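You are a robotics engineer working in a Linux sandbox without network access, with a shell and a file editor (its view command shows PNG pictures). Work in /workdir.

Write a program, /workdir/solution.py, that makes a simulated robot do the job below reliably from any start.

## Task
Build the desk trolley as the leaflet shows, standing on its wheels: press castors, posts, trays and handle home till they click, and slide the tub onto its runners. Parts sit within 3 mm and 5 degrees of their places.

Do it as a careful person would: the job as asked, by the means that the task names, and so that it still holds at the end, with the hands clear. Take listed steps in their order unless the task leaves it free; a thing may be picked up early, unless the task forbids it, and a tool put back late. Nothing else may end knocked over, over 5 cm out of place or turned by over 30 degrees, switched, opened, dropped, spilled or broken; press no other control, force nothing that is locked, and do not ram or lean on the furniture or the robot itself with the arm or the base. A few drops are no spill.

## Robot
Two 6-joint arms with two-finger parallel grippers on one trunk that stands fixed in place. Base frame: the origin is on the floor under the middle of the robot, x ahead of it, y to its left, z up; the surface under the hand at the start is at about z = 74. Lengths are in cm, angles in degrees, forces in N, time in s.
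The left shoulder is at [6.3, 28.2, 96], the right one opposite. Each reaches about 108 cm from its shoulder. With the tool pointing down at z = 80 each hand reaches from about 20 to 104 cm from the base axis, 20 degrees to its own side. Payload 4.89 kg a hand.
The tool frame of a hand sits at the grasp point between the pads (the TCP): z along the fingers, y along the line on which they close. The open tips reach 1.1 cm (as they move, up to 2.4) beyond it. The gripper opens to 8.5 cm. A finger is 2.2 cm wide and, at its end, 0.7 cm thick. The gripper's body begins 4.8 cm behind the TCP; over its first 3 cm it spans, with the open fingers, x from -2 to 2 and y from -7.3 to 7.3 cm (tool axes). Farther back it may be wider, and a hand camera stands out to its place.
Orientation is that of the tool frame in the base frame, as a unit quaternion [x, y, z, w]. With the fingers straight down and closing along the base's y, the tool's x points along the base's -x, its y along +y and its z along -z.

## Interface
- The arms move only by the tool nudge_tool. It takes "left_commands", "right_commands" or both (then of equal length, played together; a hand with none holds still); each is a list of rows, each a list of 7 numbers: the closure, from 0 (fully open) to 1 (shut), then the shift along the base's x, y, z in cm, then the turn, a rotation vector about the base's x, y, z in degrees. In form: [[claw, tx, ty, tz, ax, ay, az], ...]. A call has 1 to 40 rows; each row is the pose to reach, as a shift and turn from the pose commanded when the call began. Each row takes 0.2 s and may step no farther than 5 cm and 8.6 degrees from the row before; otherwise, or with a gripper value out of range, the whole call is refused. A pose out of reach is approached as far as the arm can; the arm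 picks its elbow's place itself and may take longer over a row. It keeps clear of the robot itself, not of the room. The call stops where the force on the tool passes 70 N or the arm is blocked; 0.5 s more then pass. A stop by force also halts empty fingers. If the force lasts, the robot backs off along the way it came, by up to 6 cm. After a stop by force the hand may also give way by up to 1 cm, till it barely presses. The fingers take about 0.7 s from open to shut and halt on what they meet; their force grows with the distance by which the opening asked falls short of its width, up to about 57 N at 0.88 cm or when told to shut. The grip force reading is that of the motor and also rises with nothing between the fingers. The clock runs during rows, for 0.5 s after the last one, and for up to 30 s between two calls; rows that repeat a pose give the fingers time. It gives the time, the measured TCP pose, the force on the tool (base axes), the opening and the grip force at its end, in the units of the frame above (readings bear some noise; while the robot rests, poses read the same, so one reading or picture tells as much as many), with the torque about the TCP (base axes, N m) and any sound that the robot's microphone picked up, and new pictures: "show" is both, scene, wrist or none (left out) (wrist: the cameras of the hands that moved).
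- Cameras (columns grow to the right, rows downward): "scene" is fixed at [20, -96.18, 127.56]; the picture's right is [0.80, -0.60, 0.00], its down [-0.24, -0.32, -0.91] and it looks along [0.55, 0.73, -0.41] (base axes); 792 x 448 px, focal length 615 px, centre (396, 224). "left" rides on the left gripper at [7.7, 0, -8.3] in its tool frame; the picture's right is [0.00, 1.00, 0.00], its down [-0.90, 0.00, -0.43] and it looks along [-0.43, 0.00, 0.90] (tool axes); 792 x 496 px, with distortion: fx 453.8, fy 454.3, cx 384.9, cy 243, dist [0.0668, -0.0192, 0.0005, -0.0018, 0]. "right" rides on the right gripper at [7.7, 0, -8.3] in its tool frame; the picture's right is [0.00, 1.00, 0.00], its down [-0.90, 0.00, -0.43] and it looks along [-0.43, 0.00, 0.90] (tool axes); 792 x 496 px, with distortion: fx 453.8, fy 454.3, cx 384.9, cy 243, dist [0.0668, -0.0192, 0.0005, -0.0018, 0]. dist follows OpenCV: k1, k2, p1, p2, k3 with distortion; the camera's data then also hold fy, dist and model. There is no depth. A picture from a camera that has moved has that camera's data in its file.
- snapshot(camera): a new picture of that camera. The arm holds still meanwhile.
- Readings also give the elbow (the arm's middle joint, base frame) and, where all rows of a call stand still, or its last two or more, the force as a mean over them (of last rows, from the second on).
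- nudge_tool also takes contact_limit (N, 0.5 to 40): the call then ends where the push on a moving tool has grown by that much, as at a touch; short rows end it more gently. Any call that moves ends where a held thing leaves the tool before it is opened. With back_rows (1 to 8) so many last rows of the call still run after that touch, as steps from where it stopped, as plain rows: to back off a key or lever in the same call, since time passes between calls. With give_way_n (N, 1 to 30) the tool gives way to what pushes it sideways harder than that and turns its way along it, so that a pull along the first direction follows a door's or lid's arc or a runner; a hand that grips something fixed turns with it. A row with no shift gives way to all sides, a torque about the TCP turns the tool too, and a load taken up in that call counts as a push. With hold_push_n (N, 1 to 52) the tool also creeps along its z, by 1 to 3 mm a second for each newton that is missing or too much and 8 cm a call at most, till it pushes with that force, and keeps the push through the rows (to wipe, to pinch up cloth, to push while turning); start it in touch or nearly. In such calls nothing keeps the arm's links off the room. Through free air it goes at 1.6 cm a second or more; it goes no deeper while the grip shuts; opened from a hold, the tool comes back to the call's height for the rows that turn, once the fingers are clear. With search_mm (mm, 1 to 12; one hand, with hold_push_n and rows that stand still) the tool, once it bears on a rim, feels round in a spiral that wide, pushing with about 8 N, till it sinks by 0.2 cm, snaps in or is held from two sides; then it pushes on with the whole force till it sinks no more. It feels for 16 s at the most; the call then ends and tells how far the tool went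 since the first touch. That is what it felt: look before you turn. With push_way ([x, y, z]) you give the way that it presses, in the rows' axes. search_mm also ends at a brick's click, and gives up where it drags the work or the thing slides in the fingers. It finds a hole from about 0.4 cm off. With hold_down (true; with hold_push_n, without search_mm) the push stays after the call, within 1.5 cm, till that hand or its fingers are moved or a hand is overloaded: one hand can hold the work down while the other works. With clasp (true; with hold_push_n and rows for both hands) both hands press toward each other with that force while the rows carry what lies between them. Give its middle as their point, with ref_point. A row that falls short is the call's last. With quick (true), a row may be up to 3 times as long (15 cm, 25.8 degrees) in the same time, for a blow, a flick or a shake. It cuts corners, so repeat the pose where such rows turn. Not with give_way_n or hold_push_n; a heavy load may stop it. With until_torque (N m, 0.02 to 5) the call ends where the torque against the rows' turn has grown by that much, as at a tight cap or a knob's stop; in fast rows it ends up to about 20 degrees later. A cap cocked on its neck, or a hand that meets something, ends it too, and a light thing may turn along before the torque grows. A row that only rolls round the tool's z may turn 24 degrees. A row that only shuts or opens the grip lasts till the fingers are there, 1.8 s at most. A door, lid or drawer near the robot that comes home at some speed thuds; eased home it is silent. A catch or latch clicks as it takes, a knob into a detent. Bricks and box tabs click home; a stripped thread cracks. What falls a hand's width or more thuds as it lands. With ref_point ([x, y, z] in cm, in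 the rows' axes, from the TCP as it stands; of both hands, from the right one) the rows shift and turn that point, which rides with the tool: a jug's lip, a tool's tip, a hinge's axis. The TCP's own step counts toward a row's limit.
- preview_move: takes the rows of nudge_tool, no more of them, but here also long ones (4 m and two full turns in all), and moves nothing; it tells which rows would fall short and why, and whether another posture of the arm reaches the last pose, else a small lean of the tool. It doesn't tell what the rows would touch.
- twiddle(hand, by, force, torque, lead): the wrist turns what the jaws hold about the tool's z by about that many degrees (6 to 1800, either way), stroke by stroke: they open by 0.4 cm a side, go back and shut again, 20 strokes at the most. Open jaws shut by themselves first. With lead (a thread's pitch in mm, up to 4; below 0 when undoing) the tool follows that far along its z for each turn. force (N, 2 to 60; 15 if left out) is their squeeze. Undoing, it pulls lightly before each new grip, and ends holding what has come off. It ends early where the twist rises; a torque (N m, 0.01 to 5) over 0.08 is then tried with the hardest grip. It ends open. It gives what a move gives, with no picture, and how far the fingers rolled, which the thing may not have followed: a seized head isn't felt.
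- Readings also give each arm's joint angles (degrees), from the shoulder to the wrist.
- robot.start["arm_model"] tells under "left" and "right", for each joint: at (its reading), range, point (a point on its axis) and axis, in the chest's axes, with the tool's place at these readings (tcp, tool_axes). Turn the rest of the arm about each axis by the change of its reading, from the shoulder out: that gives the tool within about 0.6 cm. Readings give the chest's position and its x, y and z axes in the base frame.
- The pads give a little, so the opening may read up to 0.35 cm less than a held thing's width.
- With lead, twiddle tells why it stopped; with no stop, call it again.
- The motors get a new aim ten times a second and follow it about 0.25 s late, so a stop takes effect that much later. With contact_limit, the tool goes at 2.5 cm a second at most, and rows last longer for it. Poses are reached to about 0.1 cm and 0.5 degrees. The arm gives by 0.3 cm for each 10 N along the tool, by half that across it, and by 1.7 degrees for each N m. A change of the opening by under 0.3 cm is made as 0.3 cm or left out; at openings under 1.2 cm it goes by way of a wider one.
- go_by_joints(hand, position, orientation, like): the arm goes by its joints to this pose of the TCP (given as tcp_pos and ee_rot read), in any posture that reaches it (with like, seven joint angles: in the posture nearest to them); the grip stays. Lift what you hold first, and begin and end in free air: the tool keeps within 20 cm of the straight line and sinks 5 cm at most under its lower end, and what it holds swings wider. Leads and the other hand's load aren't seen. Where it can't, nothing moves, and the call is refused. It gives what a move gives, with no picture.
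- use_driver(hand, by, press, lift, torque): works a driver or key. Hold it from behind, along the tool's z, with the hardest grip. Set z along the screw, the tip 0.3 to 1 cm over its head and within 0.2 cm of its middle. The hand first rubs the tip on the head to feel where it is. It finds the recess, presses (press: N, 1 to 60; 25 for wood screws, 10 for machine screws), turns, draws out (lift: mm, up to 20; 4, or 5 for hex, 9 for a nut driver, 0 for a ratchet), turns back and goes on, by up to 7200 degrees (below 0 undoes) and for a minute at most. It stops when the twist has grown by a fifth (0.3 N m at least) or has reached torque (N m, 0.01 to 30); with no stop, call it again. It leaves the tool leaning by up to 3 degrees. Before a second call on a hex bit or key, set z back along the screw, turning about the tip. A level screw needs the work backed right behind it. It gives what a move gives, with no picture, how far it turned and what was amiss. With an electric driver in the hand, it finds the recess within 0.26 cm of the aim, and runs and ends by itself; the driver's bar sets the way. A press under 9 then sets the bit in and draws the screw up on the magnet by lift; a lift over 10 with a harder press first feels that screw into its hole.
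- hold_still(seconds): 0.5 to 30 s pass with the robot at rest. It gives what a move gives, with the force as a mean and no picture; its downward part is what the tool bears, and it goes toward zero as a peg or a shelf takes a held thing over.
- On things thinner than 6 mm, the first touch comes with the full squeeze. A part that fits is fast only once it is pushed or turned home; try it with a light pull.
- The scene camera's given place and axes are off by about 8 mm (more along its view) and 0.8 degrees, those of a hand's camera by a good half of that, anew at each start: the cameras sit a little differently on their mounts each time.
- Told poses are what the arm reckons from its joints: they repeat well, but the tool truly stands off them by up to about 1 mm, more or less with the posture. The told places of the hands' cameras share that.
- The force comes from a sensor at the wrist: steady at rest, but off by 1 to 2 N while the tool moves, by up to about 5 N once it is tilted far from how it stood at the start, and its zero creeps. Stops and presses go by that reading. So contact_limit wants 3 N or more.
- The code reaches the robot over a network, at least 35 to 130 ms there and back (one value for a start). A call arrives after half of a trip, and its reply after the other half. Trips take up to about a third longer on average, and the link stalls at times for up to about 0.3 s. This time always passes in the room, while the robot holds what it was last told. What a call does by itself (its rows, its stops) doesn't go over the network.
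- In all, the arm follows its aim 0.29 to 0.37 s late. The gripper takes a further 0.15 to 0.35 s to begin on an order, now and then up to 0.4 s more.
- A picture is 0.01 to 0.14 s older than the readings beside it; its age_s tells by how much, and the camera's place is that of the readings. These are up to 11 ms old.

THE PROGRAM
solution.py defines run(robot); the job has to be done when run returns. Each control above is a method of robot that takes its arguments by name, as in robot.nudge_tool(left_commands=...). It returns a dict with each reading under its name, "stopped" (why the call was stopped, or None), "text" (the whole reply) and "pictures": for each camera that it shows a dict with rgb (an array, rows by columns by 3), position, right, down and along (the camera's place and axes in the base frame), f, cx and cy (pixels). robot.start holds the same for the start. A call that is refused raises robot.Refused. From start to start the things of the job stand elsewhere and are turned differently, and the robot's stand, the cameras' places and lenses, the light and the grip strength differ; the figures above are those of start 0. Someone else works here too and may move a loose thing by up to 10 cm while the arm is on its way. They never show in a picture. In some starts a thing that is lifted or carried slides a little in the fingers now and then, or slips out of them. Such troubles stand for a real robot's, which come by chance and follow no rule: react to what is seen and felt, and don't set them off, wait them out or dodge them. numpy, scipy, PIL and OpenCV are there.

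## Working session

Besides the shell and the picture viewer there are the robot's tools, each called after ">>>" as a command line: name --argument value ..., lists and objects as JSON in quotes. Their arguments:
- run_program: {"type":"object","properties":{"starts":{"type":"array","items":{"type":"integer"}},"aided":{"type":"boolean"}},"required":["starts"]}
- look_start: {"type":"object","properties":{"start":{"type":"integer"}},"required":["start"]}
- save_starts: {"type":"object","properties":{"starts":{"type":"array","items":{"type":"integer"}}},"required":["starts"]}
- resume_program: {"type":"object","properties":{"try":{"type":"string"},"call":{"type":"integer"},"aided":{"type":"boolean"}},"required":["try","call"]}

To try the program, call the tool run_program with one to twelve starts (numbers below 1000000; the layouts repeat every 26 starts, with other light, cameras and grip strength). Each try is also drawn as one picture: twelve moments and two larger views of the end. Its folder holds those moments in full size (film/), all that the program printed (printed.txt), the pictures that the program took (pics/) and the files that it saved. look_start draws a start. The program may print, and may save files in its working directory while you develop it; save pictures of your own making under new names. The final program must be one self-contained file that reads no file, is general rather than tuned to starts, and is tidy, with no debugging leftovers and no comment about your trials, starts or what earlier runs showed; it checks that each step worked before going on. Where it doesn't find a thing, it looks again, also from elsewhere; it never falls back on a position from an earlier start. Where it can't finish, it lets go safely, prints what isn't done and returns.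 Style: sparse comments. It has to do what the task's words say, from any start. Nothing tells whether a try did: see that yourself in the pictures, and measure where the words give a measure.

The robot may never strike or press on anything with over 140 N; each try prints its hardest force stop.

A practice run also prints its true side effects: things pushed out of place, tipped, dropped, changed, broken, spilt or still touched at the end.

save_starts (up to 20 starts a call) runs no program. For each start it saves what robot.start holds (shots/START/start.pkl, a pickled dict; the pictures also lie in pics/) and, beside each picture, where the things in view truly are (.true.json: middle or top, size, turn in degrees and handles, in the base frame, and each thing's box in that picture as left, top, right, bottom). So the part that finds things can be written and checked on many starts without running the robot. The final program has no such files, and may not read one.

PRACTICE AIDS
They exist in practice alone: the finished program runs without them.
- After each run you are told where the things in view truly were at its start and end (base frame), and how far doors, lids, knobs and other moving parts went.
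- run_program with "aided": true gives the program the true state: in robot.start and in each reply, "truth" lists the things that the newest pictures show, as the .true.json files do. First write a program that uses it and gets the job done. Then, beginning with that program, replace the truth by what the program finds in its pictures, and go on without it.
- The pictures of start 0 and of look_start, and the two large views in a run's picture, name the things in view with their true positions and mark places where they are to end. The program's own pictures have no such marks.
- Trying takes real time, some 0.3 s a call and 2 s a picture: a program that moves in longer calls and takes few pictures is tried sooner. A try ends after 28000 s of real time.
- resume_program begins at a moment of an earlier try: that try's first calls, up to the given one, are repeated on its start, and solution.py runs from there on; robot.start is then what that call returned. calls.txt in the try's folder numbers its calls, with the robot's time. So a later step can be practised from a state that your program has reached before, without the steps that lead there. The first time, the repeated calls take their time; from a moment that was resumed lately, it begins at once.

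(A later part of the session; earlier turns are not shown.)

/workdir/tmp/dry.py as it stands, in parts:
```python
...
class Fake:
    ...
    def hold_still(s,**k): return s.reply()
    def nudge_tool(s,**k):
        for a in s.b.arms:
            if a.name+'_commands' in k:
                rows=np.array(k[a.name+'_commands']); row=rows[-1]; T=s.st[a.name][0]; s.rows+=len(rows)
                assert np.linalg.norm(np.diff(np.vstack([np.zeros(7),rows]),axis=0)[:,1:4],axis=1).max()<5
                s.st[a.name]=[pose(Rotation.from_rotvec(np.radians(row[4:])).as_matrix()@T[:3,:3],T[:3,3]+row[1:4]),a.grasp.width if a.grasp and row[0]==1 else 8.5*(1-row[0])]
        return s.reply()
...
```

```bash
cd /workdir; for d in runs/077_*; do echo "== $d"; grep -E '!!|travel|SHORT|TEXT|thud|enter.*False' $d/log.txt | cut -c1-200 | head -10; done; grep -A34 "== step 5" runs/077_start394/log.txt | cut -c1-220
```

```text
== runs/077_start386
[403 p72 65s] !! fetch the shelf slipped out of the fingers pics [71] scores [0.8]
== runs/077_start387
[153 p41 52s] !! close the fingers missed the castor pics [40] scores [0.75]
[859 p149 115s]    enter -> False
== runs/077_start388
[213 p52 78s] !! close the fingers missed the castor pics [51] scores [0.77]
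[888 p156 141s]    enter -> False
== runs/077_start389
[323 p62 60s]    travel right (79.16 13.39 87.23 y-74.4 t159.8) -> (88.79 -25.86 92.43 y179.4 t160.6) [2.6  0.86] other (45.96 45.95 103.95 y169.6 t170.1)
[323 p62 60s] !! insert the post slipped out of the fingers pics [61] scores [0.81]
[367 p78 69s] !! close the fingers missed the post pics [77] scores [0.55]
[769 p139 104s] !! fetch the top slipped out of the fingers pics [138] scores [0.78]
[994 p186 129s]    enter -> False
== runs/077_start390
[623 p101 87s]    heard: thud
[623 p101 87s]    travel right (95.56 -44.40 82.69 y162.0 t170.2) -> (72.89 -11.94 106.22 y-90.5 t169.9) [-4.6  3. ] other (46.05 46.00 104.05 y169.7 t169.9)
[623 p101 87s] !! insert the top slipped out of the fingers pics [100] scores [0.76]
[833 p148 111s]    enter -> False
[841 p149 111s]    SHORT left (77.84 -1.42 108.71 y-179.8 t170.0) -> (65.98 -0.32 105.99 y94.6 t136.4) at (66.08 -0.22 105.96 y96.5 t136.8) other (58.12 -12.17 100.58 y-89.0 t168.9)
== runs/077_start391
[69 p29 38s] !! close the fingers missed the castor pics [28] scores [0.77]
[658 p114 98s]    travel left (72.13 31.78 87.14 y44.6 t160.0) -> (78.19 -2.80 102.49 y-134.9 t160.1) [-1.77  3.  ] other (88.87 -13.53 104.00 y-93.9 t125.4)
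[658 p114 98s] !! insert the post slipped out of the fingers pics [113] scores [0.78]
[737 p133 107s]    travel right (91.38 -45.33 82.71 y99.2 t175.1) -> (77.20 -12.11 106.15 y90.3 t174.9) [-1.92  3.  ] other (46.02 45.96 104.00 y169.8 t170.0)
[737 p133 107s] !! insert the top slipped out of the fingers pics [132] scores [0.78]
== runs/077_start392
[827 p136 135s]    enter -> False
[873 p147 140s]    enter -> False
[882 p148 141s]    SHORT left (81.53 -9.47 113.01 y-173.4 t155.3) -> (68.60 -12.60 104.12 y105.1 t125.4) at (68.67 -12.53 104.15 y107.7 t124.6) other (62.74 -23.18 100.35 y-88.9 t172.9)
== runs/077_start393
[169 p44 48s] !! measure the castor or the trolley is not where it was pics [42, 43] scores [0.53, 0.36]
== runs/077_start394
[254 p53 55s]    heard: thud, thud, thud
[256 p54 56s] !! locate_trolley the trolley is not in view pics [53] scores [0.08]
[284 p66 62s] !! take_stock the trolley is not in view pics [62, 61, 60] scores [0.18]
[312 p78 67s] !! take_stock the trolley is not in view pics [74, 72, 73] scores [0.14]
[338 p90 73s] !! take_stock the trolley is not in view pics [85, 86, 84] scores [0.14]
[364 p102 79s] !! take_stock the trolley is not in view pics [98, 97, 96] scores [0.12]
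[390 p114 85s] !! take_stock the trolley is not in view pics [110, 109, 108] scores [0.13]
[416 p126 91s] !! take_stock the trolley is not in view pics [122, 121, 120] scores [0.12]
[416 p126 91s] !! persist giving up pics [122, 121, 120] scores [0.12]
== runs/077_start395
[794 p131 94s]    enter -> False
== runs/077_start396
[720 p120 91s] !! measure the handle or the trolley is not where it was pics [118, 119] scores [0.26]
== runs/077_start397
[429 p78 83s] !! approach the fingers didn't get to the shelf pics [77] scores [0.82]
[650 p116 103s]    heard: thud
[650 p116 103s]    travel right (82.40 -39.86 82.59 y-86.0 t175.1) -> (72.43 -6.25 106.11 y-90.1 t175.3) [-5.32  3.  ] other (46.00 45.96 104.02 y169.8 t170.0)
[650 p116 103s] !! insert the top slipped out of the fingers pics [115] scores [0.77]
[217 p50 51s] == step 5 wall 524
[217 p50 51s] turn_over
[217 p50 51s] carry_base  
[217 p50 52s] drag_to_edge
[217 p50 52s] drag 
[217 p50 52s] rub base(76.61 -1.47 76.59 y90.7 t179.8)  
[225 p51 52s]    approach -> left base(76.59 -1.50 76.60 y91.0 t179.8) G(w6.0 o6.0 c0.00) tool (76.54 -1.50 79.15 y91.1 t179.5) pics [50] scores [0.92]
[228 p51 52s]    bear_on -> (76.57 -1.51 78.54 y91.1 t179.9) [-1.8  2.1  8.9]
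[233 p52 52s]    locate_trolley -> base(58.37 -1.49 76.69 y90.7 t179.9) pics [51] scores [0.94]
[233 p52 52s] carry_base  
[241 p53 54s]    approach -> left base(58.29 -1.58 76.65 y89.0 t179.8) G(w2.5 o4.6 c0.00) tool (51.73 -1.43 75.37 y-91.0 t90.1) pics [52] scores [0.79]
[243 p53 54s]    close -> 2.55
[245 p53 54s] set_down left (65.60 -1.49 79.08 y-90.0 t0.0)
[249 p53 55s]    STOP row 7 (left hand): touch; the c [58.98, -1.58, 82.25] [1.3, -0.2, 0.4]
[249 p53 55s]    relax (59.00 -1.63 82.37 y90.0 t90.3) [ 0.7 -0.4 -0.2] True
[254 p53 55s]    heard: thud, thud, thud
[256 p54 56s] !! locate_trolley the trolley is not in view pics [53] scores [0.08]
[256 p54 56s] recover
[284 p66 62s] !! take_stock the trolley is not in view pics [62, 61, 60] scores [0.18]
[284 p66 62s] recover
[312 p78 67s] !! take_stock the trolley is not in view pics [74, 72, 73] scores [0.14]
[312 p78 67s] recover
[338 p90 73s] !! take_stock the trolley is not in view pics [85, 86, 84] scores [0.14]
[338 p90 73s] recover
[364 p102 79s] !! take_stock the trolley is not in view pics [98, 97, 96] scores [0.12]
[364 p102 79s] recover
[390 p114 85s] !! take_stock the trolley is not in view pics [110, 109, 108] scores [0.13]
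[390 p114 85s] recover
[416 p126 91s] !! take_stock the trolley is not in view pics [122, 121, 120] scores [0.12]
[416 p126 91s] !! persist giving up pics [122, 121, 120] scores [0.12]
[417 p126 91s] end
```

View /workdir/runs/077_start394/film.png

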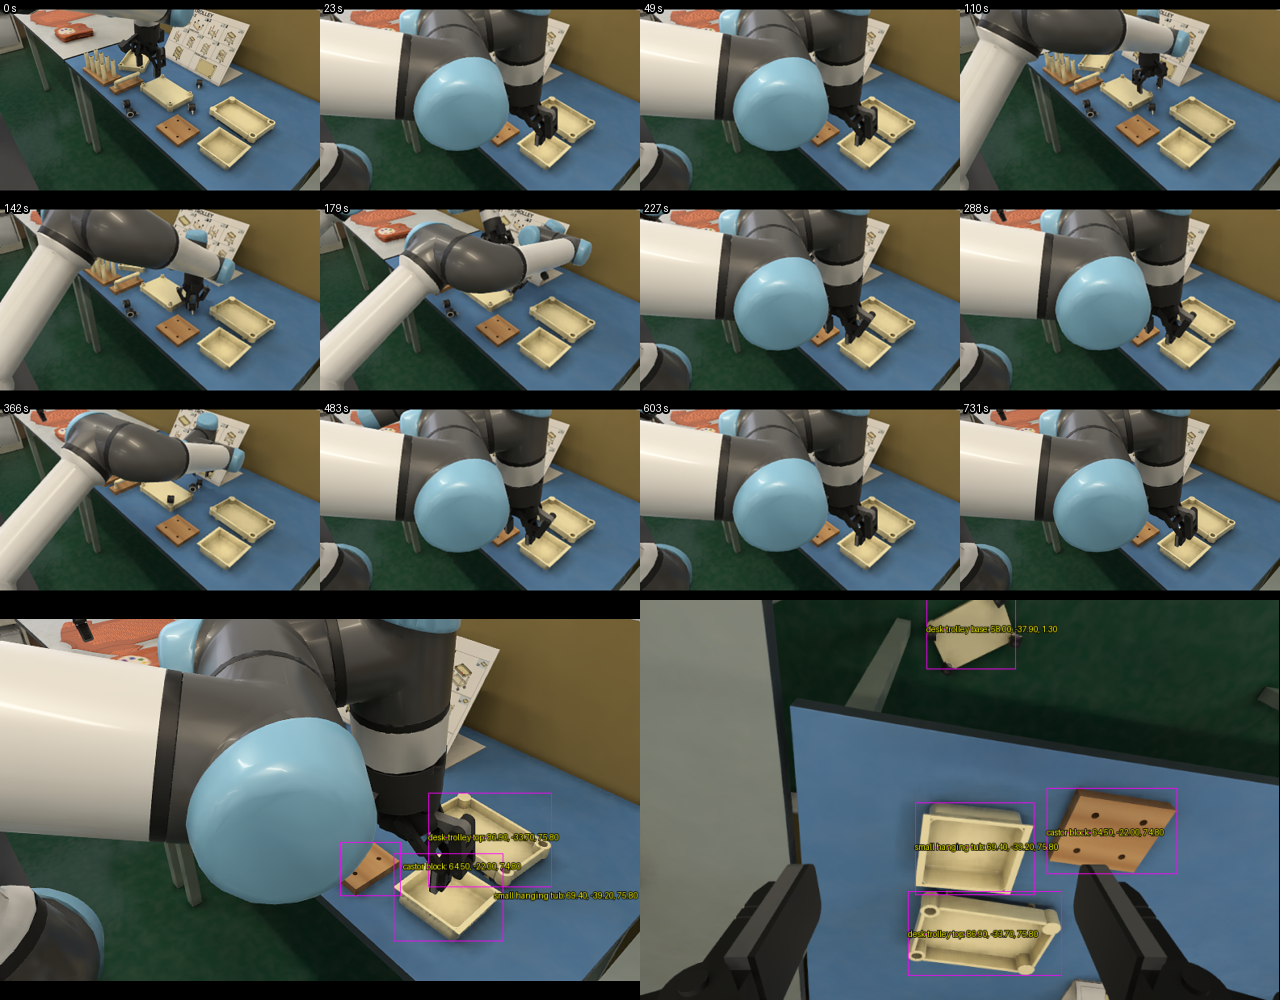

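```bash
cd /workdir; for d in runs/07[0267]_start*; do awk -v n=$(basename $d) '/approach -> .* base.*w2.5/ {f=1; tz=$0; sub(/.*tool \(/,"",tz); split(tz,a," "); bz=$0; sub(/.*base\(/,"",bz); split(bz,b," "); want=79.08+b[3]-a[3]} f&&/STOP/ {st=$0; sub(/.*STOP/,"",st)} f&&/relax/ {r=$0; sub(/.*relax \(/,"",r); split(r,c," "); printf "%s want %.2f got %.2f d %.2f tilt %s | %s\n", n, want, c[3], c[3]-want, c[5], substr(st,1,8); st=""; f=2} f==2&&/locate_trolley/ {s=$0; sub(/.*base\(/,"",s); print "      -> " substr(s,1,30); f=0}' $d/log.txt | paste - - ; done | cut -c1-130; sed -n 243,257p runs/077_start394/calls.txt
```

```text
070_start350 want 80.39 got 80.32 d -0.07 tilt t90.6) |  row 13 	      -> 70.71 -6.18 79.22 y-90.0 t0.0)
070_start351 want 80.50 got 80.41 d -0.09 tilt t90.5) |  row 12 	      -> 76.32 -15.57 79.13 y-87.1 t0.1
070_start352 want 80.39 got 80.40 d 0.01 tilt t90.3) |  row 12 	      -> 75.73 -14.86 79.14 y-90.5 t0.0
070_start353 want 80.45 got 80.38 d -0.07 tilt t90.6) |  row 12 	      -> 70.45 -11.29 79.08 y-90.3 t0.1
070_start354 want 80.37 got 80.40 d 0.03 tilt t90.1) |  row 12 	      -> 71.43 -11.39 79.10 y-90.1 t0.1
070_start355 want 80.39 got 80.42 d 0.03 tilt t90.2) |  row 12 	      -> 76.67 -1.37 79.13 y-90.6 t0.0)
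070_start356 want 80.48 got 80.35 d -0.13 tilt t90.7) |  row 12 	      -> 70.48 -11.00 79.16 y-90.2 t0.1
070_start357 want 80.45 got 80.37 d -0.08 tilt t90.6) |  row 12 	      -> 71.49 -10.85 79.13 y-89.6 t0.1
070_start358 want 80.40 got 80.36 d -0.04 tilt t90.2) |  row 12 	      -> 65.57 -11.43 79.10 y-89.7 t0.1
070_start359 want 80.39 got 80.42 d 0.03 tilt t90.1) |  row 13 	      -> 76.72 -21.54 79.10 y-89.6 t0.0
070_start360 want 80.41 got 80.45 d 0.04 tilt t90.6) |  row 12 	      -> 65.69 -16.17 79.13 y-100.1 t0.
070_start361 want 80.41 got 80.41 d -0.00 tilt t90.8) |  row 12 	      -> 75.49 -21.06 79.05 y-87.4 t0.0
072_start362 want 80.40 got 80.42 d 0.02 tilt t90.2) |  row 12 	      -> 66.75 1.63 79.13 y-90.0 t0.0) 
072_start363 want 80.44 got 80.33 d -0.11 tilt t90.4) |  row 12 	      -> 75.68 -16.24 79.10 y-90.1 t0.1
072_start364 want 80.28 got 80.39 d 0.11 tilt t90.5) |  row 12 	      -> 70.52 -11.78 79.12 y-90.2 t0.0
072_start365 want 80.41 got 80.36 d -0.05 tilt t90.1) |  row 12 	      -> 76.13 -11.57 79.05 y-90.8 t0.0
072_start366 want 80.37 got 80.41 d 0.04 tilt t90.2) |  row 12 	      -> 75.80 -22.11 79.15 y-89.3 t0.1
072_start367 want 80.35 got 80.35 d 0.00 tilt t90.2) |  row 12 	      -> 70.48 -5.88 79.13 y-90.2 t0.1)
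072_start368 want 80.46 got 80.44 d -0.02 tilt t90.3) |  row 12 	      -> 66.54 -1.71 79.09 y-89.6 t0.1)
072_start369 want 80.42 got 80.37 d -0.05 tilt t90.9) |  row 12 	      -> 70.54 -6.31 79.11 y-90.2 t0.0)
072_start370 want 80.45 got 80.38 d -0.07 tilt t90.0) |  row 13 	      -> 76.73 -7.74 79.12 y-89.9 t0.0)
072_start371 want 80.44 got 80.37 d -0.07 tilt t90.7) |  row 12 	      -> 70.42 -6.27 79.10 y-90.1 t0.0)
072_start372 want 80.37 got 80.39 d 0.02 tilt t90.6) |  row 12 	      -> 75.61 -21.81 79.05 y-89.9 t0.0
072_start373 want 80.44 got 80.38 d -0.06 tilt t90.7) |  row 12 	      -> 65.56 -5.95 79.09 y-89.8 t0.0)
076_start374 want 80.45 got 80.50 d 0.05 tilt t90.3) |  row 12 	      -> 75.08 -4.46 79.09 y-89.8 t0.0)
076_start375 want 80.33 got 80.52 d 0.19 tilt t90.2) |  row 12 	      -> 76.59 -6.56 79.13 y-90.2 t0.0)
076_start376 want 80.48 got 80.50 d 0.02 tilt t90.3) |  row 12 	      -> 70.41 -6.62 79.11 y-89.9 t0.0)
076_start377 want 80.36 got 80.51 d 0.15 tilt t90.6) |  row 12 	      -> 75.10 -16.08 79.10 y-89.8 t0.0
076_start378 want 80.42 got 80.48 d 0.06 tilt t90.5) |  row 12 	      -> 76.13 -15.08 79.10 y-89.8 t0.1
076_start379 want 80.42 got 80.51 d 0.09 tilt t90.6) |  row 12 	      -> 70.30 -12.47 79.14 y-89.9 t0.1
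076_start380 want 80.41 got 80.50 d 0.09 tilt t90.7) |  row 12 	      -> 70.35 -11.27 79.14 y-90.0 t0.1
076_start381 want 80.29 got 80.48 d 0.19 tilt t90.3) |  row 12 	      -> 75.55 -1.34 79.11 y-90.0 t0.0)
076_start382 want 80.45 got 80.49 d 0.04 tilt t90.6) |  row 12 	      -> 70.37 -11.23 79.13 y-90.2 t0.1
076_start383 want 80.42 got 80.46 d 0.04 tilt t90.6) |  row 13 	      -> 70.40 -11.34 79.09 y-90.0 t0.1
076_start384 want 80.35 got 80.51 d 0.16 tilt t90.2) |  row 12 	      -> 65.63 -11.64 79.11 y-90.8 t0.0
076_start385 want 80.38 got 80.52 d 0.14 tilt t90.3) |  row 12 	      -> 75.14 -21.14 79.12 y-89.8 t0.1
077_start386 want 80.45 got 80.53 d 0.08 tilt t90.4) |  row 12 	      -> 65.14 -16.32 79.14 y-100.1 t0.
077_start387 want 80.43 got 80.51 d 0.08 tilt t90.1) |  row 12 	      -> 75.64 -21.34 79.14 y-90.2 t0.1
077_start388 want 80.48 got 80.45 d -0.03 tilt t90.6) |  row 12 	      -> 65.61 1.58 79.12 y-89.8 t0.0) 
077_start389 want 80.43 got 80.50 d 0.07 tilt t90.5) |  row 12 	      -> 75.06 -16.72 79.10 y-90.1 t0.0
077_start390 want 80.35 got 80.48 d 0.13 tilt t90.0) |  row 12 	      -> 71.26 -11.68 79.12 y-89.3 t0.1
077_start391 want 80.37 got 80.50 d 0.13 tilt t90.5) |  row 12 	      -> 75.48 -11.65 79.10 y-90.2 t0.0
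077_start392 want 80.30 got 80.55 d 0.25 tilt t90.7) |  row 12 	      -> 75.12 -22.52 79.10 y-89.8 t0.0
077_start393 want 80.34 got 80.54 d 0.20 tilt t90.3) |  row 12 	      -> 70.25 -6.05 79.14 y-89.4 t0.0)
077_start394 want 80.36 got 82.37 d 2.01 tilt t90.3) |  row 7 (	      -> [256 p54 56s] !! locate_trolle
077_start395 want 80.39 got 80.50 d 0.11 tilt t90.5) |  row 12 	      -> 70.42 -6.52 79.13 y-90.1 t0.0)
077_start396 want 80.43 got 80.49 d 0.06 tilt t90.6) |  row 12 	      -> 75.57 -7.48 79.13 y-90.1 t0.1)
077_start397 want 80.37 got 80.53 d 0.16 tilt t90.8) |  row 12 	      -> 70.27 -6.54 79.09 y-89.9 t0.0)
243 456.6 s nudge_tool
244 458.0 s nudge_tool
245 459.7 s nudge_tool
246 463.6 s nudge_tool
247 468.8 s nudge_tool
248 470.1 s nudge_tool
249 472.1 s nudge_tool
250 473.1 s nudge_tool
251 474.6 s nudge_tool
252 476.3 s nudge_tool
253 478.0 s nudge_tool
254 483.2 s nudge_tool
255 484.3 s hold_still
256 484.4 s snapshot
257 488.4 s nudge_tool
```

```bash
cd /workdir; cat > solution.py <<'E'
import numpy as np
def run(robot):
    s=robot.start
    print(s['text'][:1500])
    for cam in ('scene','left','right'):
        r=robot.snapshot(camera=cam)
        for t in r.get('truth',[]):
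            if any(k in str(t) for k in ('base','castor','handle')): print(cam,str(t)[:260])
    r=robot.hold_still(seconds=1); print(r['left_ft_force'],r['left_torque'],r['left_grip_width'])
    for k in range(6):
        r=robot.nudge_tool(left_commands=[[1,0,0,-0.3,0,0,0]]*3); print(r['left_tcp_pos'],r['left_ft_force'],r['left_torque'],r['left_grip_width'])
        if r['left_ft_force'][2]>8: break
    robot.snapshot(camera='scene'); robot.snapshot(camera='left')
E
```

```text
(no output)
```

>>> resume_program --try "077_start394" --call 249 --aided true

```text
start 394: the program ran to its end; ended at 482 s after 12 calls; force stops 0; side effects: dt base is still touched; picture: runs/078_start394/film.png
truly, at the start (base frame, cm): desk trolley base middle [76.5, -1.5, 75.3], turned -90.0 degrees; small hanging tub middle [69.4, -39.2, 75.8], turned 93.0 degrees; small castor middle [58.8, 4.9, 74.7], turned -106.0 degrees; small castor middle [76.0, -18.6, 74.7], turned 54.0 degrees; small castor middle [91.6, -7.5, 74.7], turned 40.0 degrees; small castor middle [58.3, -4.7, 74.7], turned 152.0 degrees; short post middle [59.6, 39.0, 79.5], turned -87.0 degrees; short post middle [59.8, 34.0, 79.5], turned -87.0 degrees; short post middle [60.1, 29.0, 79.5], turned -87.0 degrees; short post middle [60.3, 24.0, 79.5], turned -87.0 degrees; desk trolley shelf middle [84.4, 31.8, 75.3], turned 38.0 degrees; desk trolley top middle [86.9, -33.7, 75.8], turned -92.0 degrees; small push handle middle [66.5, 13.5, 78.3], turned -90.0 degrees; short post middle [65.0, 39.2, 79.5], turned -87.0 degrees; short post middle [65.2, 34.2, 79.5], turned -87.0 degrees; short post middle [65.5, 29.2, 79.5], turned -87.0 degrees
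truly, at the end (base frame, cm): desk trolley base middle [64.7, 5.9, 81.6], turned 99.0 degrees; small hanging tub middle [69.4, -39.2, 75.8], turned 93.0 degrees; small castor middle [72.0, -2.1, 79.3], turned -29.0 degrees; small castor middle [60.8, -4.0, 78.5], turned -126.0 degrees; desk trolley top middle [86.9, -33.7, 75.8], turned -92.0 degrees; small castor hood middle [60.5, -3.3, 76.4], turned to 105.8 degrees (shut 0.0, open 360.0); small castor wheel middle [60.4, -3.1, 75.7], turned to 81.2 degrees (shut 0.0, open 360.0); small castor hood middle [72.3, -1.3, 77.3], turned to -103.4 degrees (shut 0.0, open 360.0); small castor wheel middle [72.4, -1.1, 76.7], turned to 20.6 degrees (shut 0.0, open 360.0); castor block middle [64.5, -22.0, 74.8], turned -90.0 degrees
truly, parts that move: small castor hood turns from 0 (shut) to 360 (open) degrees: 105.9 at the start, 105.9 to 105.9 on the way, 105.9 at the end; small castor wheel turns from 0 (shut) to 360 (open) degrees: 81.2 at the start, 81.2 to 81.2 on the way, 81.2 at the end; small castor hood turns from 0 (shut) to 360 (open) degrees: -103.3 at the start, -103.3 to -103.3 on the way, -103.3 at the end; small castor wheel turns from 0 (shut) to 360 (open) degrees: 20.6 at the start, 20.6 to 20.6 on the way, 20.6 at the end; small castor hood turns from 0 (shut) to 360 (open) degrees: 47.9 at the start, 47.9 to 47.9 on the way, 47.9 at the end; small castor wheel turns from 0 (shut) to 360 (open) degrees: 94.7 at the start, 94.7 to 94.7 on the way, 94.7 at the end; small castor hood turns from 0 (shut) to 360 (open) degrees: -42.8 at the start, -42.8 to -42.8 on the way, -42.8 at the end; small castor hood turns from 0 (shut) to 360 (open) degrees: 105.8 at the start, 105.8 to 105.8 on the way, 105.8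 at the end
9.7], 'now': -103.3, 'shut_open': [0.0, 360.0]}
left {'name': 'small castor wheel', 'centre': [72.3, -1.3, 77.7], 'moves': 'turns', 'axis': [0.97, -0.25, 0.02], 'pivot': [72.3, -1.3, 77.7], 'now': 20.6, 'shut_open': [0.0, 360.0]}
left {'name': 'small castor hood', 'centre': [57.7, 14.8, 78.4], 'moves': 'turns', 'axis': [0.02, 0.02, -1.0], 'pivot': [57.7, 14.0, 79.7], 'now': 47.9, 'shut_open': [0.0, 360.0]}
left {'name': 'small castor wheel', 'centre': [57.7, 15.0, 77.7], 'moves': 'turns', 'axis': [1.0, 0.05, 0.03], 'pivot': [57.7, 15.0, 77.7], 'now': 94.7, 'shut_open': [0.0, 360.0]}
left {'name': 'small castor hood', 'centre': [68.9, 16.7, 78.7], 'moves': 'turns', 'axis': [0.02, 0.02, -1.0], 'pivot': [68.9, 15.9, 80.0], 'now': -42.8, 'shut_open': [0.0, 360.0]}
right {'name': 'desk trolley base', 'centre': [64.8, 5.8, 82.6], 'size': [21.2, 14.2, 2.6], 'yaw': 100.0, 'tilt': 2, 'foot_top_z': [80.9, 84.3]}
right {'name': 'small castor', 'centre': [72.0, -2.2, 80.4], 'size': [1.5, 1.5, 1.5], 'yaw': -28.0, 'tilt': 178, 'foot_top_z': [79.6, 81.2]}
right {'name': 'small castor', 'centre': [60.8, -4.1, 80.1], 'size': [1.5, 1.5, 1.5], 'yaw': -125.0, 'tilt': 178, 'foot_top_z': [79.3, 80.9]}
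right {'name': 'small castor hood', 'centre': [60.4, -3.5, 78.0], 'moves': 'turns', 'axis': [0.02, 0.02, -1.0], 'pivot': [60.8, -4.1, 79.3], 'now': 105.9, 'shut_open': [0.0, 360.0]}
right {'name': 'small castor wheel', 'centre': [60.3, -3.4, 77.3], 'moves': 'turns', 'axis': [0.78, 0.63, 0.03], 'pivot': [60.3, -3.4, 77.3], 'now': 81.2, 'shut_open': [0.0, 360.0]}
right {'name': 'small castor hood', 'centre': [72.2, -1.5, 78.4], 'moves': 'turns', 'axis': [0.02, 0.02, -1.0], 'pivot': [72.0, -2.2, 79.7], 'now': -103.3, 'shut_open': [0.0, 360.0]}
right {'name': 'small castor wheel', 'centre': [72.3, -1.3, 77.7], 'moves': 'turns', 'axis': [0.97, -0.25, 0.02], 'pivot': [72.3, -1.3, 77.7], 'now': 20.6, 'shut_open': [0.0, 360.0]}
right {'name': 'castor block', 'centre': [64.5, -22.0, 74.8], 'size': [12.0, 11.0, 1.6], 'yaw': -90.0, 'tilt': 0, 'foot_top_z': [74.0, 75.6]}
[0.7, -1.5, 0.7] [0.31, -0.03, -0.18] 2.52
[58.96, -1.55, 82.1] [1.3, -1.6, 2.4] [0.58, -0.04, -0.29] 2.52
[58.98, -1.6, 81.86] [1.4, -2.7, 4.1] [0.88, -0.05, -0.23] 2.52
[59.04, -1.55, 81.44] [1.9, -0.8, 3.7] [0.83, -0.34, -0.21] 2.55
[58.95, -1.51, 81.17] [1.9, -0.8, 4.7] [1.02, -0.42, -0.19] 2.55
[58.94, -1.54, 80.97] [1.6, -0.8, 6.1] [1.17, -0.37, -0.13] 2.55
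[58.94, -1.5, 80.67] [0.7, -1.8, 6.3] [1.28, -0.56, 0.08] 2.55
```

```bash
cd /workdir; cat src/h_look.py; sed -n 150,310p src/d_vision.py
```

```text
# ---------------------------------------------------------------- taking stock

KIT = {"castor": 4, "post": 8, "shelf": 1, "top": 1, "handle": 1, "tub": 1}
SHAPES = {"castor": castor_shape(), "post": post_shape(), "shelf": tray_shape("shelf"), "top": tray_shape("top"),
          "handle": handle_shape(), "tub": tub_shape()}
SWIVEL = Shape().rod(0 * Z, (WHEELS_HIGH - STUB - 0.1) * Z, 2.4, 0, (0, 0))
STANDING = [0.5, 0.5, 0.08, 0.1, 0.1, 2]


def new_part(name, T=None):
    return Thing(name, SHAPES[name], T, (BLACK, GREY) if name == "castor" else (CREAM,))


def racked(thing):
    return thing.name == "post" and thing.T[2, 2] > 0.99 and abs(thing.T[2, 3] - TABLE - BLOCKS[0][2]) < 0.3


class Looker(Mover):
    """Keeps track of the loose parts, and of the trolley, whose axes are those of its base."""

    def __init__(self, robot):
        super().__init__(robot)
        self.trolley = Thing("base", tray_shape("base"))
        self.wanted = dict(KIT)
        self.table = self.leaflet = None
        self.holders, self.wheel_seats = [], []
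        self.scatter, self.calibrated, self.rolled = 0.0, False, False

    def parts(self, *names):
        return [thing for thing in self.things if thing.name in (names or KIT)]

    @property
    def upright(self):
        return self.trolley.T[2, 2] > 0

    @property
    def deck(self):
        """The pose of the trolley's highest tray, in its axes."""
        return pose(None, TIER * (2 - self.wanted["shelf"] - self.wanted["top"]) * Z)

    def levelled(self, T):
        """The trolley's pose as it must be on the table: on its wheels, or on its rim."""
        level = flat(*T[:2, 3], TABLE + WHEELS_HIGH, heading(T[:3, 0]))
        return level if T[2, 2] > 0 else shifted(level, (RIM - WHEELS_HIGH) * Z) @ UPSIDE_DOWN

    def sweep(self):
        """Pictures of the whole table from above; from a little elsewhere each further time."""
        views, scatter, self.scatter = [], self.scatter, 3.0
        for arm, ys in ((self.right, (-8, -32, -56)), (self.left, (-6, 14, 34))):
            self.park(self.other(arm))
            self.spread(arm, OPEN)
            for x, y, pitch in [(70, y, 4) for y in ys] + [(97, y, 24) for y in ys[::-1]]:
                point = (x, y, TABLE) + scatter * self.random.uniform(-1, 1, 3)
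                poses = [self.drawn_in(arm, sighting(point, distance, 0.5 * arm.bearing(point), pitch))
                         for distance in (44, 49, 54)]
                free = self.clearance(arm, poses) > 1.5
                if free.any():
                    self.travel(arm, poses[int(free.argmax())])
                    views.append(self.look(arm))
        return views

    def circle(self, arm, point):
        """Pictures of one spot from many sides, with the hand rolled both ways."""
        views = []
        for distance, yaw, pitch, roll in ((30, 0, 15, 0), (29, 0, 20, 85), (27, 40, 42, 0), (23, 0, 40, 0),
                                           (27, -40, 42, 0), (29, 0, 20, -85), (25, 0, 0, 0)):
            poses = [sighting(point, distance + back, arm.bearing(point) + yaw, pitch + more, roll)
                     for back in (0, 4, 8) for more in (0, 8, 16, 24)]
            free = self.clearance(arm, poses) > 1.5
            if free.any():
                self.travel(arm, poses[int(free.argmax())])
                views.append(self.look(arm))
        return views

    def calibrate(self):
        """Finds how the hand cameras sit on their mounts, from pictures of the trays."""
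        room = Thing("room", Shape().box((45, -95, 60), (130, 70, 86), 0).box((90, -50, 60), (130, 35, 90), 0)
                     .box((96, -50, 60), (130, 35, 102), 0), np.eye(4))
        self.things, self.holders = [room], []
        for arm in self.arms:
            arm.camera = Camera()
        trays = [self.trolley, new_part("shelf"), new_part("top")]
        wide = self.sweep()
        found = find_trays(wide, trays, (), [0.6, 0.6, 0.8, 0.05, 0.05, 4], 1)
        if not found:
            raise Trouble("the three trays are not in view")
        for tray, fit in zip(trays, found):
            tray.T = resting(tray.shape, fit.T)
        room.reshape(Shape().box((45, -95, 60), (130, 70, 85), 0))
        self.things = [room, find_table(wide)[1]]
        close = []
        for arm in (self.left, self.right):
            self.park(self.other(arm))
            close += self.circle(arm, self.trolley.middle)
        self.align_cameras(trays, wide, close)
        self.table, self.leaflet = find_table(wide)
        self.things = [self.table, self.leaflet, self.trolley]
        self.take_stock(wide + close)
        self.calibrated = True

    def align_cameras(self, trays, wide, close):
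        mounts = [kind(arm.camera) for arm in self.arms for kind in (Mount, Offset)]
        fits = [tray.fit([1, 1, 0.02, 0.05, 0.05, 3]) for tray in trays]
        for fit, tray in zip(fits, trays):
            fit.views = wide + close if tray is self.trolley else best_views(wide, tray, 4)
        adjust(wide + close, fits, ((30, True), (22, True)) + COARSE + FINE[2:], mounts)
        for fit, tray in zip(fits, trays):
            tray.T = fit.T
        if fits[0].score < TRUSTED:
            raise Trouble("the cameras don't agree on the base")

    def find_trolley(self, views):
        trolley = self.trolley
        trolley.T = self.levelled(trolley.T)
        others = bodies(self.things, trolley)
        if confirm(views, trolley, STANDING, others):
            return
        sides = [np.eye(4)] * (not self.wanted["castor"]) + [UPSIDE_DOWN] * (self.wanted["post"] == KIT["post"])
        trays, body, fits = self.parts("shelf", "top", "tub"), trolley.core[trolley.core[:, 2] > 0], []
        for side in sides:
            height = self.levelled(side)[2, 3] - TABLE + (2.2 + self.deck[2, 3]) * (side[2, 2] > 0)
            spots = [T @ side for T in find_rectangles(views, (20.9, 13.9), height, (CREAM,), 3, trays)]
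            spots += search(views, trolley, body[::2], trolley.middle[:2], 22,
                            spun([side[:3, :3]], 5)[:36], (0,), 2, trays, 0.6)
            for T in spots:
                poses = [self.levelled(T @ flat(0, 0, 0, yaw)) for yaw in (0, 180)]
                poses.sort(key=lambda T: apart(T, trolley.T)[1])
                fits.append(best_fit(views, trolley, poses[:2 - self.wanted["top"]], LYING, others))
        lying = [thing for thing in trays if thing.middle[2] < TABLE + 4]
        fits = [fit for fit in fits if fit.score > TRUSTED and room_for(trolley, [fit.T], lying)[0] > -0.9]
        if not fits:
            raise Trouble("the trolley is not in view")
        trolley.T = max(fits, key=lambda fit: fit.score - apart(fit.T, trolley.T)[0] / 100).T
        self.rolled |= self.upright

    def take_stock(self, views):
        """Checks the things that are known against the views, and seeks the parts that are missing."""
        there = lambda thing: thing.name != "castor" and confirm(views, thing, LYING, bodies(self.things, thing))
        stood, riders = self.trolley.T, []
        for thing in self.holders + self.parts():
            if not there(thing):
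                self.things.remove(thing)
                riders += [thing] * bool(room_for(thing, [thing.T], [self.trolley])[0] < 0)
        self.holders = [thing for thing in self.holders if thing in self.things]
        self.find_trolley(views)
        for thing in riders:
            thing.T = self.trolley.T @ inv(stood) @ thing.T
            if thing.name in KIT and there(thing):
                self.things.append(thing)
        missing = lambda name: self.wanted[name] - len(self.parts(name))
        known = lambda: self.things[1:]
        trays = [new_part(name) for name in ("shelf", "top") if missing(name)]
        for tray, fit in zip(trays, find_trays(views, trays, known()) if trays else ()):
            self.note(tray.name, fit)
        if missing("tub"):
            self.note("tub", find_tub(views, new_part("tub"), known()))
        for size in BLOCKS:
            if all(holder.size != size for holder in self.holders):
                found = find_block(views, size, known())
                self.holders += found
                self.things += found
                if found and size == BLOCKS[0]:
                    self.things += find_racked_posts(views, found[0], known())[:max(missing("post"), 0)]
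        for corner in CORNERS:
            if missing("post") > 0 and self.upright:
                seat = self.trolley.T @ self.deck @ pose(None, corner + (RIM + 0.4) * Z)
                self.note("post", find_in_socket(views, new_part("post"), seat, known()))
        free = open_table(self.table, self.leaflet)
        for name in ("handle", "post"):
            while missing(name) > 0 and self.note(name, find_slender(views, new_part(name), known(), free)):
                pass
        for tray in [new_part("shelf", self.trolley.T @ self.deck)] + self.parts("shelf", "top", "tub"):
            while missing("post") > 0 and self.note("post", find_inside(views, new_part("post"), tray, known())):
                pass
        for name in ("handle", "post"):
            if missing(name) > 0:
                self.seek(name, cream_spots(views, known(), free))
        if missing("castor") > 0:
            self.things += find_castors(views, known() + self.wheels(), free, missing("castor"))
        if missing("castor") > 0:
            self.seek("castor", dark_spots(views, known() + self.wheels(), free, 3))

    def seek(self, name, spots):
        """Looks from close by at spots that have the colour of a missing part."""
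        for xy in spots:
            if len(self.parts(name)) < self.wanted[name]:
                R, shape = turn(Y, 90), SHAPES[name]
                self.things.append(new_part(name, resting(shape, pose(R, (*xy, 0) - R @ shape.middle))))
                try:
                    self.inspect(self.things[-1])
                except Trouble:
                    self.things.pop()

    def wheels(self):
        return [Thing("wheel", SWIVEL, self.trolley.T @ seat, (BLACK, GREY)) for seat in self.wheel_seats]

    def note(self, name, fit):
        if fit and fit.score > TRUSTED:
            self.things.append(new_part(name, fit.T))
            return True

    def watch(self, arm, P, but=None, eyes=(), pitches=(38, 52, 64, 75), distances=(23, 29, 36)):
        """A picture with the points in sight, taken from another side than the eyes."""
        centre = P.mean(0)
        poses = np.array([sighting(centre, distance, arm.bearing(centre) + yaw, pitch)
                          for distance in distances for pitch in pitches for yaw in range(-105, 106, 15)])
        lenses = (poses @ LENS)[:, :3, 3]
        cost = arm.strain(poses) + np.linalg.norm(lenses - centre, axis=1) / 20
        cost += np.linalg.norm(poses[:, :3, 3] - arm.T[:3, 3], axis=1) / 80
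        for eye in eyes:
            cost += 1.5 * (unit(lenses - centre) @ unit(eye - centre)) ** 2
        other = self.other(arm)
        things = self.around(arm, [] if other.grasp else [other])
        screens = [(inv(thing.T), thing) for thing in things if thing is not but and thing is not self.table]
        queue = [(cost[k], False, k) for k in np.nonzero(np.isfinite(cost))[0]]
        heapq.heapify(queue)
        tries = 0
        while queue and tries < 6:
            value, judged, k = heapq.heappop(queue)
            if not judged:
                hidden = np.zeros(len(P), bool)
                for back, thing in screens:
                    eye, Q = apply(back, lenses[k]), apply(back, P)
                    if thing.crate.hides(eye, Q).any():
                        hidden |= thing.shape.hides(eye, Q)
                heapq.heappush(queue, (value + 3 * hidden.mean(), True, k))
            elif self.clearance(arm, poses[[k]], things, care=4)[0] > 3:
                tries += 1
                if self.route(arm, poses[k], things)[0]:
                    self.travel(arm, poses[k])
                    return self.look(arm)
        raise Trouble("there is no free place to look from")

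    def nearer(self, thing):
        return min(self.arms, key=lambda arm: math.dist(arm.shoulder, thing.middle))

    def inspect(self, thing):
        """Finds from close by how a small part lies."""
        if racked(thing) or thing.name not in ("castor", *SEARCHES):
            return
        arm, views = self.nearer(thing), []
        for pitches in ((10, 25, 40), (45, 58), (45, 58)):
            views.append(self.watch(arm, apply(thing.T, thing.core), thing, [view.eye for view in views], pitches,
                                    (19, 24, 31) if thing.name == "castor" else (23, 29, 36)))
        rest = [other for other in self.things[1:] if other is not thing]
        if thing.name == "castor":
            return self.inspect_castors(views, thing)
        if not confirm(views, thing, LOOSE, bodies(rest)):
            thing.T = fit_loose(views, thing, thing.middle[:2], rest).T
            if not confirm(views, thing, LOOSE, bodies(rest), FINE):
                raise Trouble(f"the {thing.name} is not where it was")
        if thing.name == "post" and thing.T[2, 2] < 0.99:
            thing.T = pose(frame(thing.T[:3, 2], np.cross(Z, thing.T[:3, 2])), thing.T[:3, 3])

    def inspect_castors(self, views, first):
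        """Finds a castor afresh, and with it those that lie close by."""
        off = lambda castor, spot=first.middle: math.dist(castor.middle, spot)
        near = sorted((castor for castor in self.parts("castor") if off(castor) < 6), key=off)
        known = [thing for thing in self.things[1:] if thing not in near] + self.wheels()
        free = open_table(self.table, self.leaflet) & (np.linalg.norm(PLAN - first.middle[:2], axis=2) < 7)
        found = find_castors(views, known, free, len(near))
        if not found:
            raise Trouble("the castor is not where it was")
        unseen = sorted(near, key=lambda old: min(off(new, old.middle) for new in found))[len(found):]
        for old, new in zip([castor for castor in near if castor not in unseen], sorted(found, key=off)):
            old.T = new.T
        if first in unseen:
            raise Trouble("the castor is not where it was")

    def locate_trolley(self, arm):
        corners = apply(self.levelled(self.trolley.T), CORNERS)
        self.find_trolley([self.watch(arm, corners, self.trolley, pitches=(15, 28, 40), distances=(29, 34, 40))])

    return P, normal, target, weight, (peaks[pick] / 3).clip(0, 1)


def rates(view, fit, P, normal):
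    """How fast edge points cross the picture as the fit moves, and as the camera does."""
    W, R = apply(fit.T, P), view.T[:3, :3]
    Q = (W - view.eye) @ R
    dQ = normal * view.f / Q[:, 2:]
    dQ = np.column_stack([dQ, -(dQ * Q[:, :2]).sum(1) / Q[:, 2]])
    dW = dQ @ R.T
    return np.hstack([dW, np.cross(W - apply(fit.T, fit.pivot), dW)]) @ fit.basis, -np.hstack([dQ, np.cross(Q, dQ)])


class Fit:
    """A shape whose pose is sought. spread holds its leeway: shifts (cm), then turns (degrees), in axes."""

    def __init__(self, shape, T, spread, colours=(CREAM,), axes=None, pivot=(0, 0, 0)):
        self.shape, self.T, self.colours, self.pivot = shape, T.copy(), colours, np.array(pivot, float)
        axes = np.eye(3) if axes is None else axes
        scale = np.concatenate([spread[:3], np.radians(spread[3:])])
        self.basis = np.kron(np.eye(2), axes) * scale
        self.gone = np.zeros(6)
        self.score = self.evidence = 0.0

    def at(self, T):
        fit = copy.copy(self)
        fit.T, fit.gone = T, np.zeros(6)
        return fit

    def step(self, x):
        move = self.basis @ x
        self.T = shifted(swung(self.T, cv2.Rodrigues(move[3:])[0], apply(self.T, self.pivot)), move[:3])
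        self.gone += x
        return self


COARSE = ((16, True), (10, True), (6, True), (4, False), (3, False), (2, False), (2, False))
FINE = COARSE[3:]
CLOSE = ((6, False),) + FINE
SCORE = lambda fit: fit.score


def adjust(views, fits, plan=COARSE, cameras=(), others=()):
    """Moves the fits, and the given cameras on their mounts, till the edges agree with the views."""
    bodies = list(fits) + list(cameras)
    n = 6 * len(bodies)
    for reach, outline in plan:
        pairs = []
        for view in views:
            for k, fit in enumerate(fits):
                if view in getattr(fit, "views", views):
                    rest = list(others) + [(f.shape, f.T) for f in fits
                                           if f is not fit and view in getattr(f, "views", views)]
                    pairs.append((view, k) + match_edges(view, fit.shape, fit.T, reach,
                                                         fit.colours if outline else None, rest))
        for sweep in range(3):
            H = np.eye(n)
            g = -np.concatenate([b.gone for b in bodies])
            tally = np.zeros((len(fits), 2))
            for view, k, P, normal, target, weight, strength in pairs:
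                miss = target - (view.project(apply(fits[k].T, P)) * normal).sum(1)
                J = np.zeros((len(P), n))
                J[:, 6 * k:6 * k + 6], by_camera = rates(view, fits[k], P, normal)
                for j, mount in enumerate(cameras, len(fits)):
                    if mount.camera is view.camera:
                        J[:, 6 * j:6 * j + 6] = by_camera @ mount.seen_from(view)
                width = max(0.7, reach * 0.4 / (1 + 0.5 * sweep))
                w = weight * strength / (1 + (miss / width) ** 2) ** 2 / (2.0 * width) ** 2
                H += J.T @ (J * w[:, None])
                g += J.T @ (w * miss)
                tally[k] += (weight * (strength > 0) * np.exp(-(miss / 1.5) ** 2)).sum(), weight.sum()
            x = np.linalg.solve(H, g)
            for j, body in enumerate(bodies):
                body.step(x[6 * j:6 * j + 6])
    for fit, (agreeing, total) in zip(fits, tally):
        fit.score, fit.evidence = agreeing / (total + 5), (agreeing - 0.45 * total) / len(views)
    return fits[0]


def scan(views, fit, others, most=4):
    """The likeliest few poses within the fit's leeway, since edges that run side by side can mislead one."""
    J, weights, answers, grid = [], [], [], np.linspace(-1.5, 1.5, 121)
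    for view, colours in itertools.product(views, (None, fit.colours)):
        scale = view.f[0] / max(np.linalg.norm(apply(fit.T, fit.shape.middle) - view.eye), 10)
        P, normal, weight, peaks, _ = edge_slopes(view, fit.shape, fit.T, round(1.5 * scale), colours, others)
        columns = np.rint(np.linspace(0, peaks.shape[1] - 1, len(grid))).astype(int)
        answers.append(maximum_filter1d((peaks / 5).clip(0, 1), 2)[:, columns])
        J.append(rates(view, fit, P, normal)[0] / scale / (grid[1] - grid[0]))
        weights.append(weight)
    J, weights, answers = (np.concatenate(k).astype(np.float32) for k in (J, weights, answers))
    random, x = np.random.default_rng(0), np.zeros((1, 6))
    for scatter, blur, count in ((1.4, 8, 5000), (0.5, 5, 3000), (0.25, 3.5, 2000), (0.12, 3, 1500)):
        x = np.vstack([x, x[random.integers(len(x), size=count)] + random.normal(0, scatter, (count, 6))])
        near = answers.copy()
        for k in range(-2 * int(blur), 2 * int(blur) + 1):
            np.maximum(near, np.roll(answers, k, 1) * math.exp(-(k / blur) ** 2), out=near)
        near[:, [0, -1]] = 0
        merit = []
        for batch in np.array_split(x.astype(np.float32), count // 100):
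            columns = (batch @ J.T + len(grid) / 2).clip(0, len(grid) - 1).astype(np.int32)
            merit.append(near.ravel()[columns + len(grid) * np.arange(len(J), dtype=np.int32)] @ weights)
        x = x[np.argsort(0.003 * (x * x).sum(1) - np.concatenate(merit) / (weights.sum() + 1))[:count // 25]]
    chosen = []
    for candidate in x:
        if len(chosen) < most and all(np.abs(J @ (candidate - other)).max(initial=0) > 8 for other in chosen):
            chosen.append(candidate)
    return [fit.at(fit.T).step(candidate).T for candidate in chosen]


def refit(views, fit, others=(), plan=COARSE):
    """The best fit from several starts."""
    tried = lambda T, plan: adjust(views, [fit.at(T)], plan, others=others)
    return max([tried(fit.T, plan)] + [tried(T, FINE) for T in scan(views, fit, others)], key=SCORE)


def register(views, fits, others=(), pinned=1):
    """Fits a part and the trolley to each other. All but the first views may shift, as the arms' readings do."""
    part, trolley = fits
    part = refit(views, part, [*others, (trolley.shape, trolley.T)])
    trolley = refit(views, trolley, [*others, (part.shape, part.T)])
    fits = [fit.at(fit.T) for fit in (part, trolley)]
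    adjust(views, fits, FINE, loosened(views[pinned:]), others)
    return fits


def loosened(views):
    """Gives each view a mount of its own."""
    for view in views:
        view.camera = copy.copy(view.camera)
    return [Mount(view.camera, (0.2, 0.2, 0.2), 0.2) for view in views]


class Mount:
    """A camera's place on its mount, as something to adjust."""

    def __init__(self, camera, shifts=(0.6, 0.6, 1.0), degrees=0.7):
        self.camera = camera
        self.basis = np.diag([*shifts] + [np.radians(degrees)] * 3)
        self.gone = np.zeros(6)

    def seen_from(self, view):
        return self.basis

    def step(self, x):
        move = self.basis @ x
        self.camera.error = self.camera.error @ pose(cv2.Rodrigues(move[3:])[0], move[:3])
        self.gone += x


class Offset(Mount):
    """How far a camera's arm stands off its readings, as something to adjust."""

    def __init__(self, camera):
        super().__init__(camera, (0.15, 0.15, 0.15), 0.0)

    def seen_from(self, view):
        return np.kron(np.eye(2), view.T[:3, :3].T) @ self.basis

    def step(self, x):
        self.camera.offset = self.camera.offset + self.basis[:3] @ x
        self.gone += x
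```

```bash
cd /workdir; ls runs/078_start394/pics; python3 -c "
import cv2,glob,numpy as np
f=sorted(glob.glob('runs/078_start394/pics/*.png'))[:6]; print(f)
im=[cv2.resize(cv2.imread(x),(640,400)) for x in f[:4]]
cv2.imwrite('tmp/a.png',np.vstack([np.hstack(im[:2]),np.hstack(im[2:4])]))"
```

```text
288_scene.json
288_scene.png
289_left.json
289_left.png
290_right.json
290_right.png
298_scene.json
298_scene.png
299_left.json
299_left.png
['runs/078_start394/pics/288_scene.png', 'runs/078_start394/pics/289_left.png', 'runs/078_start394/pics/290_right.png', 'runs/078_start394/pics/298_scene.png', 'runs/078_start394/pics/299_left.png']
```

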